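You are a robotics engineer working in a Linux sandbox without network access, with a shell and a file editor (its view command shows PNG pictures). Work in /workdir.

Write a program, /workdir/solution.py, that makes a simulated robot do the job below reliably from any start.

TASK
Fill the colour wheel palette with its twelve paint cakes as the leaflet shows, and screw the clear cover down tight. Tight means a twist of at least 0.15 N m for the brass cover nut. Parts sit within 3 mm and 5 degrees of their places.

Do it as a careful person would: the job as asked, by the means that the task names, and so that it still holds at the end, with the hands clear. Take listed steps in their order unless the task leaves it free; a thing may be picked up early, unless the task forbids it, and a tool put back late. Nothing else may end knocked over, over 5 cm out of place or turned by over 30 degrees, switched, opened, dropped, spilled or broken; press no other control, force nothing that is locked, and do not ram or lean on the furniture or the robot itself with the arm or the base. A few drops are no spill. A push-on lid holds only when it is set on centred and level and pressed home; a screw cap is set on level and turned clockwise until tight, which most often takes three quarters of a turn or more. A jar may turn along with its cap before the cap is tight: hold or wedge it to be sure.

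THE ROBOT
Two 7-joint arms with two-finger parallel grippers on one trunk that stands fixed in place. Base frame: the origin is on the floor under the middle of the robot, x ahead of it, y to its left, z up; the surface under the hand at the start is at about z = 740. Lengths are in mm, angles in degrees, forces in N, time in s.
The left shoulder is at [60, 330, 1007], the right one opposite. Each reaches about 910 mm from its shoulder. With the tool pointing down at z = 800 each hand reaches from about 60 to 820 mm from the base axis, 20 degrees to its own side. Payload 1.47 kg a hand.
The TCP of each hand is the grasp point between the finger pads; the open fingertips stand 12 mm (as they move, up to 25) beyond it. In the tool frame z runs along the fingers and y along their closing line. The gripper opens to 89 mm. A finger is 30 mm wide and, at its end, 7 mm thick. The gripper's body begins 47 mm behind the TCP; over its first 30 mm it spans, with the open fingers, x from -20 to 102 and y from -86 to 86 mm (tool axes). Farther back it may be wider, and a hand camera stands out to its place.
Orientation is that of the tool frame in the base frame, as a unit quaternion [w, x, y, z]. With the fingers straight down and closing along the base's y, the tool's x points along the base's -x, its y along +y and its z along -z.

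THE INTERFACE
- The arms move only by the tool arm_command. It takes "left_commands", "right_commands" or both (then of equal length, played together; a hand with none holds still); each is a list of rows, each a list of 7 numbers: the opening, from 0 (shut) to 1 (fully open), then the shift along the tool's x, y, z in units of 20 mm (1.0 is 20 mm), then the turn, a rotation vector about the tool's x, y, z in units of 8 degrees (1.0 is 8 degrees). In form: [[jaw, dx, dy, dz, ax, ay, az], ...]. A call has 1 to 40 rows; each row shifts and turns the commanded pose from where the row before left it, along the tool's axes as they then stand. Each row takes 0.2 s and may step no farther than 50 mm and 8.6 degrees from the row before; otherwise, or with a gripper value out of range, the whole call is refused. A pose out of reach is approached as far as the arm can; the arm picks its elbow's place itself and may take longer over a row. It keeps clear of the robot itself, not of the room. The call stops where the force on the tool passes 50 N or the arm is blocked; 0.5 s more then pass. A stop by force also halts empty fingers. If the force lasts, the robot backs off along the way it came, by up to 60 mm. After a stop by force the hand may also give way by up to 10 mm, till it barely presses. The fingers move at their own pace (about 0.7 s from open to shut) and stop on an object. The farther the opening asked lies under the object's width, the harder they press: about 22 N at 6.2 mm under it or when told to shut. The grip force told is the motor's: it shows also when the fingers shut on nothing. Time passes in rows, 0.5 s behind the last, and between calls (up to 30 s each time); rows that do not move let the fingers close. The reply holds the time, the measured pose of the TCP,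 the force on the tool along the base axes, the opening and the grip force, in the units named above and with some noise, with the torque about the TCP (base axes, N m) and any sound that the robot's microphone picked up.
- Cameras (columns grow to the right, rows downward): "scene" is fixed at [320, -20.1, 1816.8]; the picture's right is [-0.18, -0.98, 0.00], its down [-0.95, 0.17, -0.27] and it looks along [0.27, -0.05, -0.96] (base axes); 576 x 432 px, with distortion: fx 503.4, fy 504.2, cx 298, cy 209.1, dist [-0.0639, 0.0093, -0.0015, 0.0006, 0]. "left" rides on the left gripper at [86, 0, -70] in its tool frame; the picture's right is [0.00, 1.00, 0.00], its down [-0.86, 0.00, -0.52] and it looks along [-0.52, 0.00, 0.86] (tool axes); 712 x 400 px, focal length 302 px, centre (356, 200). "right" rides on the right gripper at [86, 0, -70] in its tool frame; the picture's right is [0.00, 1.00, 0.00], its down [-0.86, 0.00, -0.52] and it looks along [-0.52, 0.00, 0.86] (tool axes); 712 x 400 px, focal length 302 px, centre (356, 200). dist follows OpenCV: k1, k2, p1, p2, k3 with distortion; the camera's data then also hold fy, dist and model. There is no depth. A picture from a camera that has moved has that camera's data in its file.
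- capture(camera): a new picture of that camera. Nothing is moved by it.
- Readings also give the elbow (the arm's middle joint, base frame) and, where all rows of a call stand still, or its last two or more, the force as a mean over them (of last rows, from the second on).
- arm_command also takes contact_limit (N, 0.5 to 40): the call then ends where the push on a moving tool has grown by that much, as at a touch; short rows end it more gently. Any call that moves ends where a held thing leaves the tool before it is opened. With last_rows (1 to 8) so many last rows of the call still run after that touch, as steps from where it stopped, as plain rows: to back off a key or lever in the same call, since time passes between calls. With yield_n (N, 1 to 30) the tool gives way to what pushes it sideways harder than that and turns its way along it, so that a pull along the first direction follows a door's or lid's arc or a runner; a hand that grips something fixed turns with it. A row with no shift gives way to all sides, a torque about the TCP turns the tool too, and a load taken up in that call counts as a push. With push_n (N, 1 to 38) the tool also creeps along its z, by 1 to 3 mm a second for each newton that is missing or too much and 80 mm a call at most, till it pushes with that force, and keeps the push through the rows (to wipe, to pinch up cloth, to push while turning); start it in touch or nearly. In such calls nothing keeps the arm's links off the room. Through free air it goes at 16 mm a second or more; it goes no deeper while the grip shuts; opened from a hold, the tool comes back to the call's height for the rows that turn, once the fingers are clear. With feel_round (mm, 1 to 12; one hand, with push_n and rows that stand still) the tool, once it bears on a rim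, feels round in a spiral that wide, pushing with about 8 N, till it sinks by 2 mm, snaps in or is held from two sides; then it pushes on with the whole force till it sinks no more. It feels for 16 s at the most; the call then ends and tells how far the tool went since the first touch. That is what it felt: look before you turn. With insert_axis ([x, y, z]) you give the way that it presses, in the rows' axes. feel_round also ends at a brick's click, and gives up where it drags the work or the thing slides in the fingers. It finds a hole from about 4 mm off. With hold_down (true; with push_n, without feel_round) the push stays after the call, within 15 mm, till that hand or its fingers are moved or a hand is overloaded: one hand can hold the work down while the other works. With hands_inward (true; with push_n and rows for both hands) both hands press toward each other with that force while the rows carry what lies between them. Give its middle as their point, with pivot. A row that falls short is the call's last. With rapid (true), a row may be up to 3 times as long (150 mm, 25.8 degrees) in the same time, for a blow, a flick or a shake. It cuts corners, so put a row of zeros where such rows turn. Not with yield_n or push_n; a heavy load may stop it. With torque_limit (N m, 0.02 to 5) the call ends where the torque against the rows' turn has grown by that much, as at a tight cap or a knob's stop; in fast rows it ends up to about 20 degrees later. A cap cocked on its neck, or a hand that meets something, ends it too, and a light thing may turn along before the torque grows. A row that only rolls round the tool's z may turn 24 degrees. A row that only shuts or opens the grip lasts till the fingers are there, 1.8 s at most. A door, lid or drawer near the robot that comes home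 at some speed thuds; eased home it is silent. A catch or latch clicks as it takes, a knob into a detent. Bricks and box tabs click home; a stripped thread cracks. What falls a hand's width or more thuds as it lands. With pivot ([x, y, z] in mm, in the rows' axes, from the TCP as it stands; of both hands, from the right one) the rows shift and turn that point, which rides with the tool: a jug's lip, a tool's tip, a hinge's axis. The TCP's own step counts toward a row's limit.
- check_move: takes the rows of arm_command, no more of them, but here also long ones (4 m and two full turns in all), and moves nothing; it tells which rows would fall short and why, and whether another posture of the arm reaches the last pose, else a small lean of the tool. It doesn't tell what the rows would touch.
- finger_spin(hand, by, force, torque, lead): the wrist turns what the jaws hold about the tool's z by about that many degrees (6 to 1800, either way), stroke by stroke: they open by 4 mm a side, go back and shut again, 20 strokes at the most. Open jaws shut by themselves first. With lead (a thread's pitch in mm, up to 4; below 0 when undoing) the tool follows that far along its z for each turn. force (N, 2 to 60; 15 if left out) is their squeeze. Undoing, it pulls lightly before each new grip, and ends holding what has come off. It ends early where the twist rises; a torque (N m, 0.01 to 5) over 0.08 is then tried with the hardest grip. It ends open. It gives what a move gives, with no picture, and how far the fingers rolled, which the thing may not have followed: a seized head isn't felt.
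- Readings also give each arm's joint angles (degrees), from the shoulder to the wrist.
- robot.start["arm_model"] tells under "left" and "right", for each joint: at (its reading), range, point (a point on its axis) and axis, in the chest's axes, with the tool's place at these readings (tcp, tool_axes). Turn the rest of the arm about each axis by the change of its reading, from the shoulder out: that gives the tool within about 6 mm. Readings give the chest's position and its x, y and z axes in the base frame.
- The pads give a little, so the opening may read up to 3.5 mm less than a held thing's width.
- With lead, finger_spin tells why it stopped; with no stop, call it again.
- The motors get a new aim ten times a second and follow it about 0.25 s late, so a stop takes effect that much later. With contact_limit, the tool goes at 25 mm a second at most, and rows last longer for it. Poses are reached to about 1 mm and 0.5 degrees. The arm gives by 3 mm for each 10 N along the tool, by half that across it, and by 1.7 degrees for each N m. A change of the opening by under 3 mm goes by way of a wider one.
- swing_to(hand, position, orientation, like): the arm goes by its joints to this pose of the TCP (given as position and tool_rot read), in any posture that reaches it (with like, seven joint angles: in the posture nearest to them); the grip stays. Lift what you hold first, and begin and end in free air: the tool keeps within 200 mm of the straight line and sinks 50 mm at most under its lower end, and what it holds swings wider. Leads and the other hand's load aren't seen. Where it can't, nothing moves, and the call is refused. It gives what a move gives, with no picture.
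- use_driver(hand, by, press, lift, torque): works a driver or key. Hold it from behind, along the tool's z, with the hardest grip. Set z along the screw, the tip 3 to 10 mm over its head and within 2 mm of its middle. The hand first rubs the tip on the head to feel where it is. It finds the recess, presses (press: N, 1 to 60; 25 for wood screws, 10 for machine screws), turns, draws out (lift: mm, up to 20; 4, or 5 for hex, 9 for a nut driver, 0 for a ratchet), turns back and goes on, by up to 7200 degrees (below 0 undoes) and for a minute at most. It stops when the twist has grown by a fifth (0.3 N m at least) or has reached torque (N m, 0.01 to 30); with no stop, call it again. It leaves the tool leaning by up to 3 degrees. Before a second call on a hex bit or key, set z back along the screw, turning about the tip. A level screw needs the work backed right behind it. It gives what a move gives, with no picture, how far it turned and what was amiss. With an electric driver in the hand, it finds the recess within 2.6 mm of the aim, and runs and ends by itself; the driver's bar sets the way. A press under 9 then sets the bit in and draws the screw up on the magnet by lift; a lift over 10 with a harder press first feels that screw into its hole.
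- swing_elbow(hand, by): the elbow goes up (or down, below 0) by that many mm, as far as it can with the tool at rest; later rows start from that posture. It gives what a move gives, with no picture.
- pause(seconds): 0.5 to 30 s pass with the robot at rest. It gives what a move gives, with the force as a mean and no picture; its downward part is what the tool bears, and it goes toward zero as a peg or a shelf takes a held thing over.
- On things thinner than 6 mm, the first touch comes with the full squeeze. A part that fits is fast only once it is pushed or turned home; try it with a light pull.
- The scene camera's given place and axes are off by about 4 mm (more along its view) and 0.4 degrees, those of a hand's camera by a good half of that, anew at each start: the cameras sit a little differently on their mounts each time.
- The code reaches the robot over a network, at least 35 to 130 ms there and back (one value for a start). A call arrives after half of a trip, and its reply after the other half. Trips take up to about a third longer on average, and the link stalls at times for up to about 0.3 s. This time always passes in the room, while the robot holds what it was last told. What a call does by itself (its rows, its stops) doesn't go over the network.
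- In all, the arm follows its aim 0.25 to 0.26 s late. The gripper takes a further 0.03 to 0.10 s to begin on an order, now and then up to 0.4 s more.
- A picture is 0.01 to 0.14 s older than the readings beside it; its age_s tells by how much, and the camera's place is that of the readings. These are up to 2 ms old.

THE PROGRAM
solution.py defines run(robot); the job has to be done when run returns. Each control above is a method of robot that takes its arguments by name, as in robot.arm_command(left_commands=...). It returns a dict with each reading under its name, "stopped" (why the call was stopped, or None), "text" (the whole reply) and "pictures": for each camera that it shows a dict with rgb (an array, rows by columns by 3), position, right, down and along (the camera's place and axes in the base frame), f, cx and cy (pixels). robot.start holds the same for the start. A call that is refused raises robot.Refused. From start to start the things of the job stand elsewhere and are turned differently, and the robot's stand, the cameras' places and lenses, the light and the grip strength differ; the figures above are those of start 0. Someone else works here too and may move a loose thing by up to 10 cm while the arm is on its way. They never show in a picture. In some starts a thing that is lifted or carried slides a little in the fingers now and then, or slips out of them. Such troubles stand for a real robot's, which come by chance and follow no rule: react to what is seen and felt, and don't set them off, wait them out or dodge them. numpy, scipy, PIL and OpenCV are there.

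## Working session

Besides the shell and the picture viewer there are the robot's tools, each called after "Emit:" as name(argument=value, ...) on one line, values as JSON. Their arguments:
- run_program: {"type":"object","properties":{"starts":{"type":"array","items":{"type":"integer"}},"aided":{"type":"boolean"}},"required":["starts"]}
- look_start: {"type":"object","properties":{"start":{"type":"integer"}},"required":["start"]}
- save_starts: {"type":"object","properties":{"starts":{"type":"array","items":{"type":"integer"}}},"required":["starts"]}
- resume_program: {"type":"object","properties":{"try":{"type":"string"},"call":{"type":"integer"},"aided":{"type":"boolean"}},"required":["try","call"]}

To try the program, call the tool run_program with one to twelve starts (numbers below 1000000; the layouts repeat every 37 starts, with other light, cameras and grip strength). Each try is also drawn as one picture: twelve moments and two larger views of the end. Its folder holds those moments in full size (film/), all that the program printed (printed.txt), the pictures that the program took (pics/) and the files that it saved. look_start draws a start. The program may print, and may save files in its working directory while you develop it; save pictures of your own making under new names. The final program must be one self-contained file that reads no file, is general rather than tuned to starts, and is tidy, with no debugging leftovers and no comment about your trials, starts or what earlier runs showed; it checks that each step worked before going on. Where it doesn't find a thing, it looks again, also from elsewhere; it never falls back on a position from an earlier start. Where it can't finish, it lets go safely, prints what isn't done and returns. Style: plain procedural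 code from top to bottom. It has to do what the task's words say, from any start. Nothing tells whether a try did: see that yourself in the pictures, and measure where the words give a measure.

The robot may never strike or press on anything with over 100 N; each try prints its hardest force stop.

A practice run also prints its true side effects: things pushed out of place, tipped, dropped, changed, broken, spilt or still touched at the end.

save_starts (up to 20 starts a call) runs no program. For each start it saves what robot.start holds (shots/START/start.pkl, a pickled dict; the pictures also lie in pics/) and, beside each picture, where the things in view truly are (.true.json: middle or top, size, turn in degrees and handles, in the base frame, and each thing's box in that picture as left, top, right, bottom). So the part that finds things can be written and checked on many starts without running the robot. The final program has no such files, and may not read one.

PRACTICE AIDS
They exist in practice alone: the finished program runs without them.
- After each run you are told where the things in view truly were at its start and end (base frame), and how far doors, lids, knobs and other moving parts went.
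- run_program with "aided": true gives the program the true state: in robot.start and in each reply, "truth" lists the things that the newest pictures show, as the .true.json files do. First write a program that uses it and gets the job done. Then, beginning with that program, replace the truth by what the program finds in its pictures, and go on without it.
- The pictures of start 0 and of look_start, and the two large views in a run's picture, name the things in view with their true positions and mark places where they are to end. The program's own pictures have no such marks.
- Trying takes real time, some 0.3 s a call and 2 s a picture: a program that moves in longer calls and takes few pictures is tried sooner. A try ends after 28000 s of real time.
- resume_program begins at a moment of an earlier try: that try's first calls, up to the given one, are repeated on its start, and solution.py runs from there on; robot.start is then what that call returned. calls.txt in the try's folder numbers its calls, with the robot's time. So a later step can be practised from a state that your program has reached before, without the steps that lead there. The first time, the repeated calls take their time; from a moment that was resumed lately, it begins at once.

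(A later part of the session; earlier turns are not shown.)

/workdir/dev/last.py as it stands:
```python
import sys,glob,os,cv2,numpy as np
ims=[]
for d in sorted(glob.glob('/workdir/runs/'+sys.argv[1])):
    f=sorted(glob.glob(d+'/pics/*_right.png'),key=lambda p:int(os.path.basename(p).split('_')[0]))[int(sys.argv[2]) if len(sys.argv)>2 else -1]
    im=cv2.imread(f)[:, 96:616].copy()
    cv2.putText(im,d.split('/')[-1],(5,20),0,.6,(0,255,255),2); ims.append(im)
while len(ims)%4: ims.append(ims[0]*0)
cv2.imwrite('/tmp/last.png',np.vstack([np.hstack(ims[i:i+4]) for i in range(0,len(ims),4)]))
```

View /tmp/x.png

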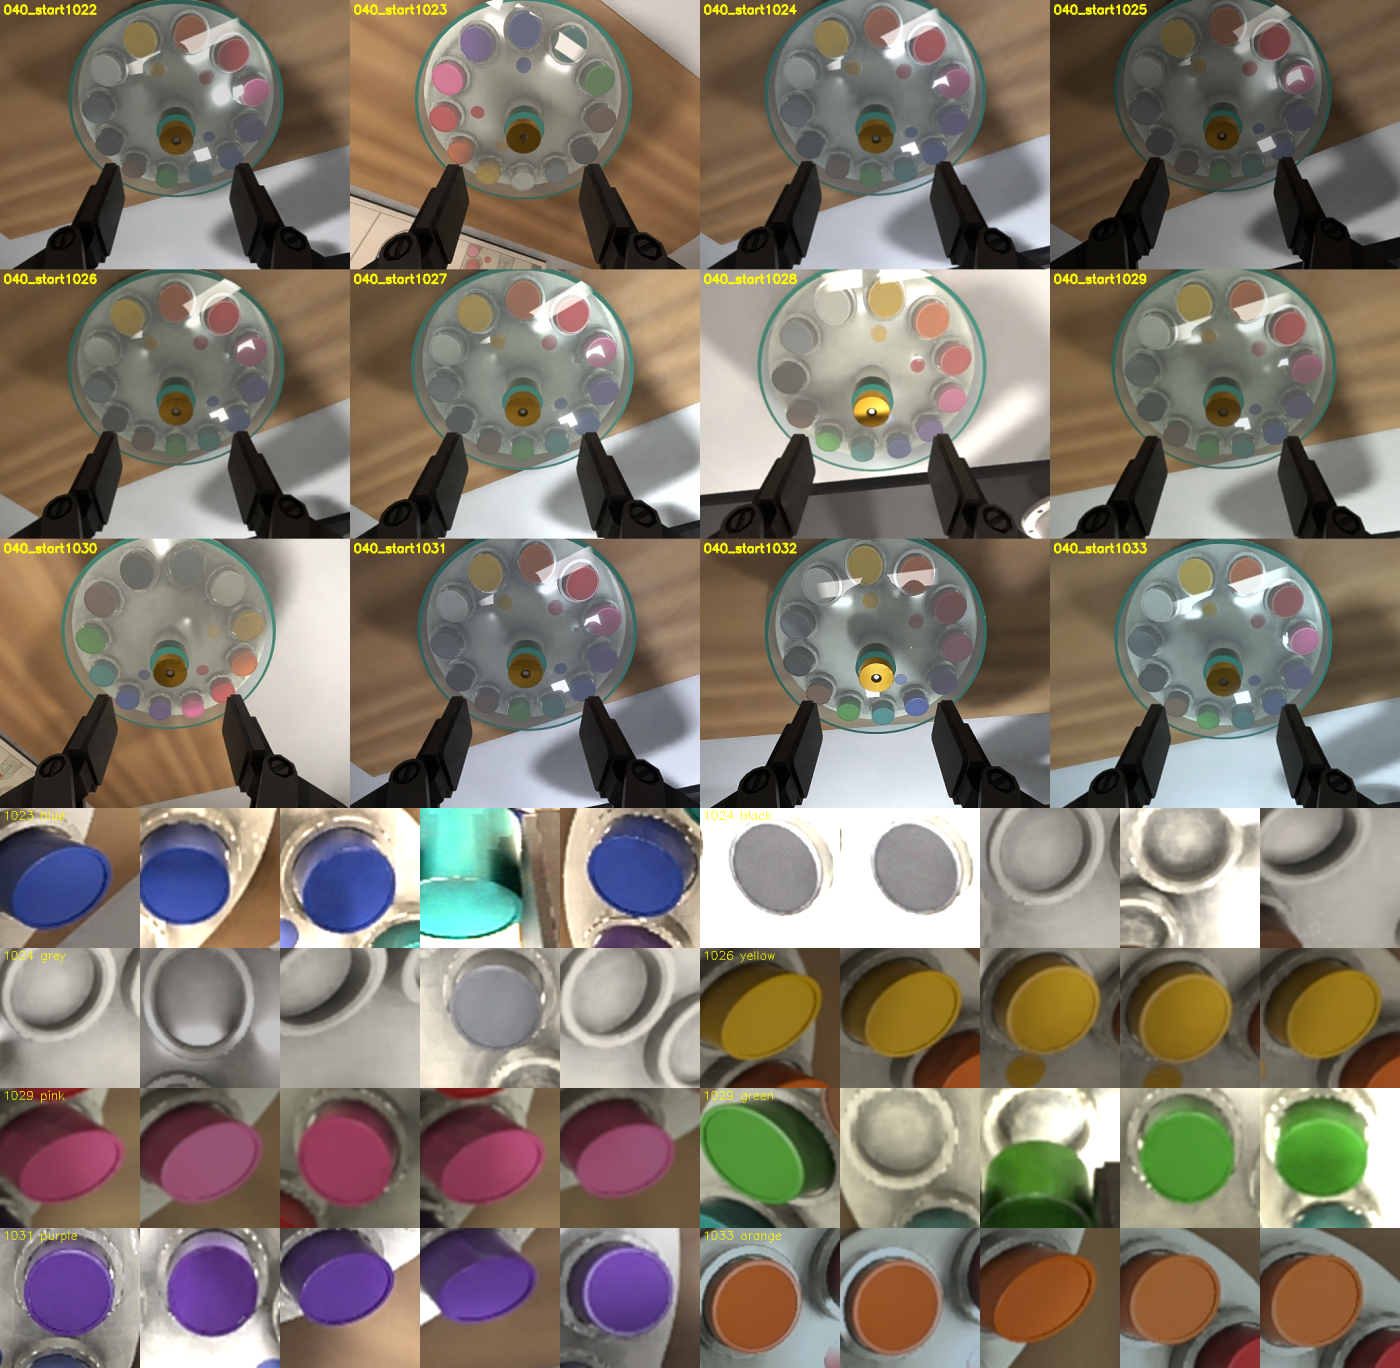

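Emit:
run_program(starts=[1034,1035,1036], aided=false)

```text
start 1034: the program ran to its end; ended at 922 s after 475 calls; force stops 0; side effects: none; picture: runs/041_start1034/film.png
truly, at the start (base frame, mm): colour wheel palette middle [570.0, -186.0, 780.0], turned -89.0 degrees; yellow paint cake middle [402.0, -59.0, 750.0], turned -3.0 degrees; orange paint cake middle [758.0, -72.0, 759.0], turned -10.0 degrees; red paint cake middle [305.0, 69.0, 750.0], turned 70.0 degrees; pink paint cake middle [512.0, 181.0, 753.0], turned 175.0 degrees; purple paint cake middle [809.0, 167.0, 750.0], turned 177.0 degrees; blue paint cake middle [560.0, -19.0, 759.0], turned -62.0 degrees; teal paint cake middle [724.0, -140.0, 759.0], turned -54.0 degrees; green paint cake middle [637.0, 164.0, 755.0], turned 171.0 degrees; brown paint cake middle [692.0, -45.0, 759.0], turned -102.0 degrees; black paint cake middle [613.0, -35.0, 759.0], turned -64.0 degrees; grey paint cake middle [397.0, -196.0, 750.0], turned 157.0 degrees; white paint cake middle [731.0, 133.0, 759.0], turned 67.0 degrees; clear palette cover middle [552.0, -482.0, 758.0], turned 84.0 degrees; brass cover nut middle [630.0, -312.0, 756.0], turned -93.0 degrees; paint project board middle [610.0, -186.0, 744.0], turned -89.0 degrees
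truly, at the end (base frame, mm): colour wheel palette middle [567.0, -191.0, 780.0], turned -93.0 degrees; yellow paint cake middle [642.0, -195.0, 768.0], turned -37.0 degrees; orange paint cake middle [630.0, -232.0, 768.0], turned 21.0 degrees; red paint cake middle [602.0, -258.0, 768.0], turned 2.0 degrees; pink paint cake middle [563.0, -266.0, 768.0], turned 45.0 degrees; purple paint cake middle [527.0, -254.0, 768.0], turned -179.0 degrees; blue paint cake middle [501.0, -225.0, 768.0], turned -132.0 degrees; teal paint cake middle [493.0, -187.0, 768.0], turned 5.0 degrees; green paint cake middle [505.0, -151.0, 768.0], turned 152.0 degrees; brown paint cake middle [533.0, -125.0, 768.0], turned -81.0 degrees; black paint cake middle [571.0, -117.0, 768.0], turned -74.0 degrees; grey paint cake middle [608.0, -129.0, 768.0], turned 127.0 degrees; white paint cake middle [634.0, -158.0, 768.0], turned -18.0 degrees; clear palette cover middle [567.0, -191.0, 789.0], turned 114.0 degrees; brass cover nut middle [567.0, -191.0, 806.0], turned -110.0 degrees; paint project board middle [611.0, -186.0, 744.0], turned -89.0 degrees
Done.

start 1035: the program ran to its end; ended at 923 s after 513 calls; force stops 0; side effects: none; picture: runs/041_start1035/film.png
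truly, at the start (base frame, mm): colour wheel palette middle [570.0, -165.0, 780.0], turned -90.0 degrees; yellow paint cake middle [402.0, -120.0, 750.0], turned 34.0 degrees; orange paint cake middle [669.0, 58.0, 759.0], turned -71.0 degrees; red paint cake middle [736.0, -210.0, 759.0], turned -18.0 degrees; pink paint cake middle [421.0, -8.0, 750.0], turned -58.0 degrees; purple paint cake middle [720.0, 18.0, 759.0], turned 44.0 degrees; blue paint cake middle [328.0, 104.0, 750.0], turned -169.0 degrees; teal paint cake middle [564.0, 69.0, 759.0], turned -53.0 degrees; green paint cake middle [650.0, 201.0, 753.0], turned -5.0 degrees; brown paint cake middle [512.0, 111.0, 759.0], turned -44.0 degrees; black paint cake middle [747.0, -83.0, 759.0], turned 75.0 degrees; grey paint cake middle [722.0, 136.0, 759.0], turned 43.0 degrees; white paint cake middle [426.0, 224.0, 750.0], turned -84.0 degrees; clear palette cover middle [582.0, -465.0, 758.0], turned 112.0 degrees; brass cover nut middle [348.0, -220.0, 747.0], turned -113.0 degrees; paint project board middle [610.0, -165.0, 744.0], turned -90.0 degrees
truly, at the end (base frame, mm): colour wheel palette middle [570.0, -168.0, 780.0], turned -89.0 degrees; yellow paint cake middle [645.0, -167.0, 768.0], turned 15.0 degrees; orange paint cake middle [635.0, -204.0, 768.0], turned -36.0 degrees; red paint cake middle [609.0, -232.0, 768.0], turned -17.0 degrees; pink paint cake middle [571.0, -243.0, 768.0], turned -65.0 degrees; purple paint cake middle [533.0, -233.0, 768.0], turned -8.0 degrees; blue paint cake middle [506.0, -206.0, 768.0], turned 118.0 degrees; teal paint cake middle [495.0, -168.0, 768.0], turned 7.0 degrees; green paint cake middle [504.0, -131.0, 768.0], turned 57.0 degrees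; brown paint cake middle [532.0, -103.0, 768.0], turned -89.0 degrees; black paint cake middle [569.0, -93.0, 768.0], turned 47.0 degrees; grey paint cake middle [607.0, -103.0, 768.0], turned 9.0 degrees; white paint cake middle [635.0, -130.0, 768.0], turned -170.0 degrees; clear palette cover middle [571.0, -168.0, 789.0], turned 142.0 degrees; brass cover nut middle [570.0, -168.0, 806.0], turned -143.0 degrees; paint project board middle [610.0, -165.0, 744.0], turned -90.0 degrees
Done.

start 1036: the program ran to its end; ended at 978 s after 534 calls; force stops 0; side effects: none; picture: runs/041_start1036/film.png
truly, at the start (base frame, mm): colour wheel palette middle [522.0, -143.0, 780.0], turned -89.0 degrees; yellow paint cake middle [388.0, -12.0, 750.0], turned -146.0 degrees; orange paint cake middle [535.0, 39.0, 759.0], turned -73.0 degrees; red paint cake middle [642.0, 233.0, 750.0], turned 167.0 degrees; pink paint cake middle [360.0, 80.0, 750.0], turned -171.0 degrees; purple paint cake middle [495.0, 112.0, 759.0], turned 87.0 degrees; blue paint cake middle [712.0, 120.0, 759.0], turned 41.0 degrees; teal paint cake middle [698.0, 202.0, 753.0], turned -179.0 degrees; green paint cake middle [744.0, 7.0, 759.0], turned 6.0 degrees; brown paint cake middle [713.0, 60.0, 759.0], turned 2.0 degrees; black paint cake middle [741.0, -58.0, 759.0], turned -161.0 degrees; grey paint cake middle [570.0, 187.0, 754.0], turned 23.0 degrees; white paint cake middle [653.0, -218.0, 759.0], turned -73.0 degrees; clear palette cover middle [591.0, -492.0, 758.0], turned 1.0 degrees; brass cover nut middle [666.0, -136.0, 756.0], turned -44.0 degrees; paint project board middle [610.0, -165.0, 744.0], turned -90.0 degrees
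truly, at the end (base frame, mm): colour wheel palette middle [517.0, -152.0, 780.0], turned -92.0 degrees; yellow paint cake middle [592.0, -155.0, 768.0], turned -179.0 degrees; orange paint cake middle [581.0, -192.0, 768.0], turned -47.0 degrees; red paint cake middle [552.0, -218.0, 768.0], turned 169.0 degrees; pink paint cake middle [514.0, -227.0, 768.0], turned 151.0 degrees; purple paint cake middle [477.0, -215.0, 768.0], turned 35.0 degrees; blue paint cake middle [451.0, -187.0, 768.0], turned -26.0 degrees; teal paint cake middle [442.0, -149.0, 768.0], turned -161.0 degrees; green paint cake middle [454.0, -112.0, 768.0], turned 48.0 degrees; brown paint cake middle [483.0, -86.0, 768.0], turned 14.0 degrees; black paint cake middle [521.0, -77.0, 768.0], turned 170.0 degrees; grey paint cake middle [557.0, -89.0, 768.0], turned -58.0 degrees; white paint cake middle [583.0, -118.0, 768.0], turned -143.0 degrees; clear palette cover middle [518.0, -152.0, 789.0], turned 41.0 degrees; brass cover nut middle [517.0, -152.0, 806.0], turned -73.0 degrees; paint project board middle [610.0, -165.0, 744.0], turned -90.0 degrees
Done.
```

```bash
cd /workdir && cmp solution.py runs/041_start1036/solution.py && cmp solution.py runs/039_start1010/solution.py && echo same && grep -ciE "truth|pickle|open\(|trial|practice" solution.py; python dev/last.py '041_*' && python dev/ups.py "[('041_start1034','pink',(563,-266,768)),('041_start1034','green',(505,-151,768)),('041_start1035','green',(504,-131,768)),('041_start1036','teal',(442,-149,768))]" && python - <<'E'
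import cv2,numpy as np
a=cv2.resize(cv2.imread('/tmp/last.png')[:,:1560],(1400,359),interpolation=cv2.INTER_AREA); b=cv2.resize(cv2.imread('/tmp/ups.png'),(1400,280),interpolation=cv2.INTER_AREA)
cv2.imwrite('/tmp/x.png',np.vstack([a,b]))
E
cat runs/039_*/printed.txt runs/040_*/printed.txt runs/041_*/printed.txt | sort | uniq -c
```

```text
same
0
     27 Done.
      1 Looking for the blue cake.
      1 Looking for the brown cake.
      1 Looking for the cover.
      2 Looking for the nut.
      1 Looking for the orange cake.
      1 Looking for the purple cake.
      1 Looking for the teal cake.
      5 Looking for the yellow cake.
      1 The brown cake doesn't sit in its place.
      1 The cover has slipped out of the fingers.
      2 The nut has slipped out of the fingers.
```

View /tmp/x.png

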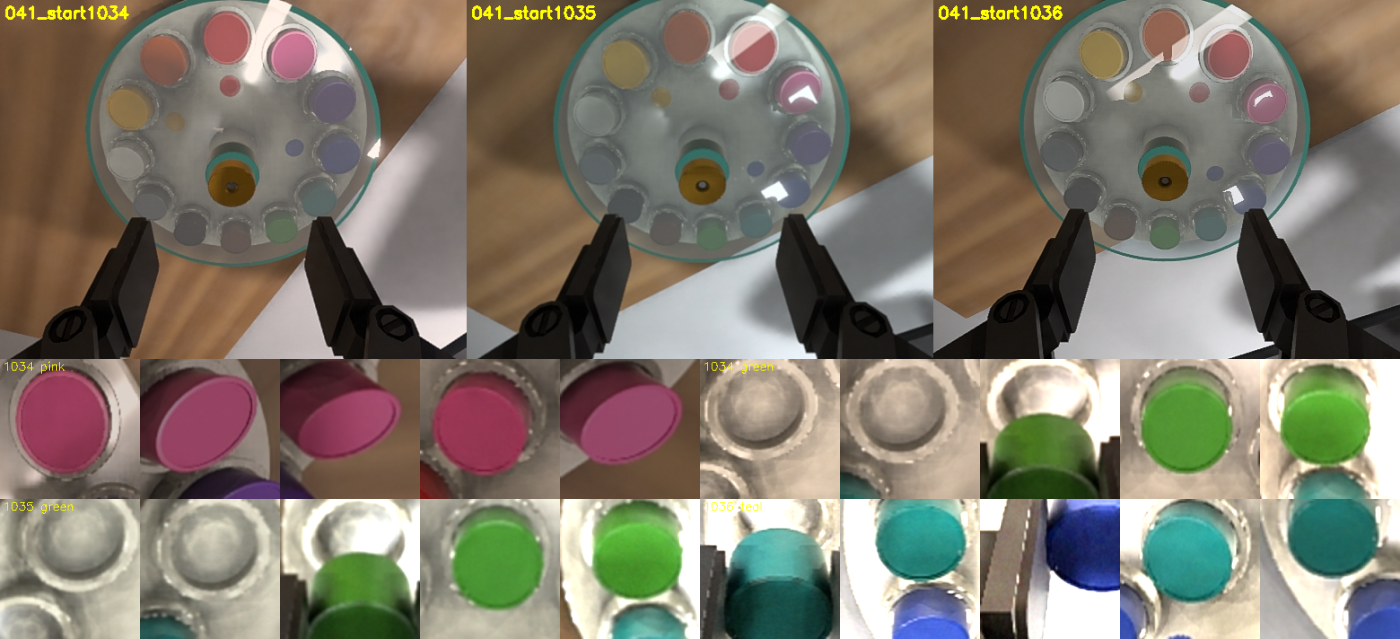

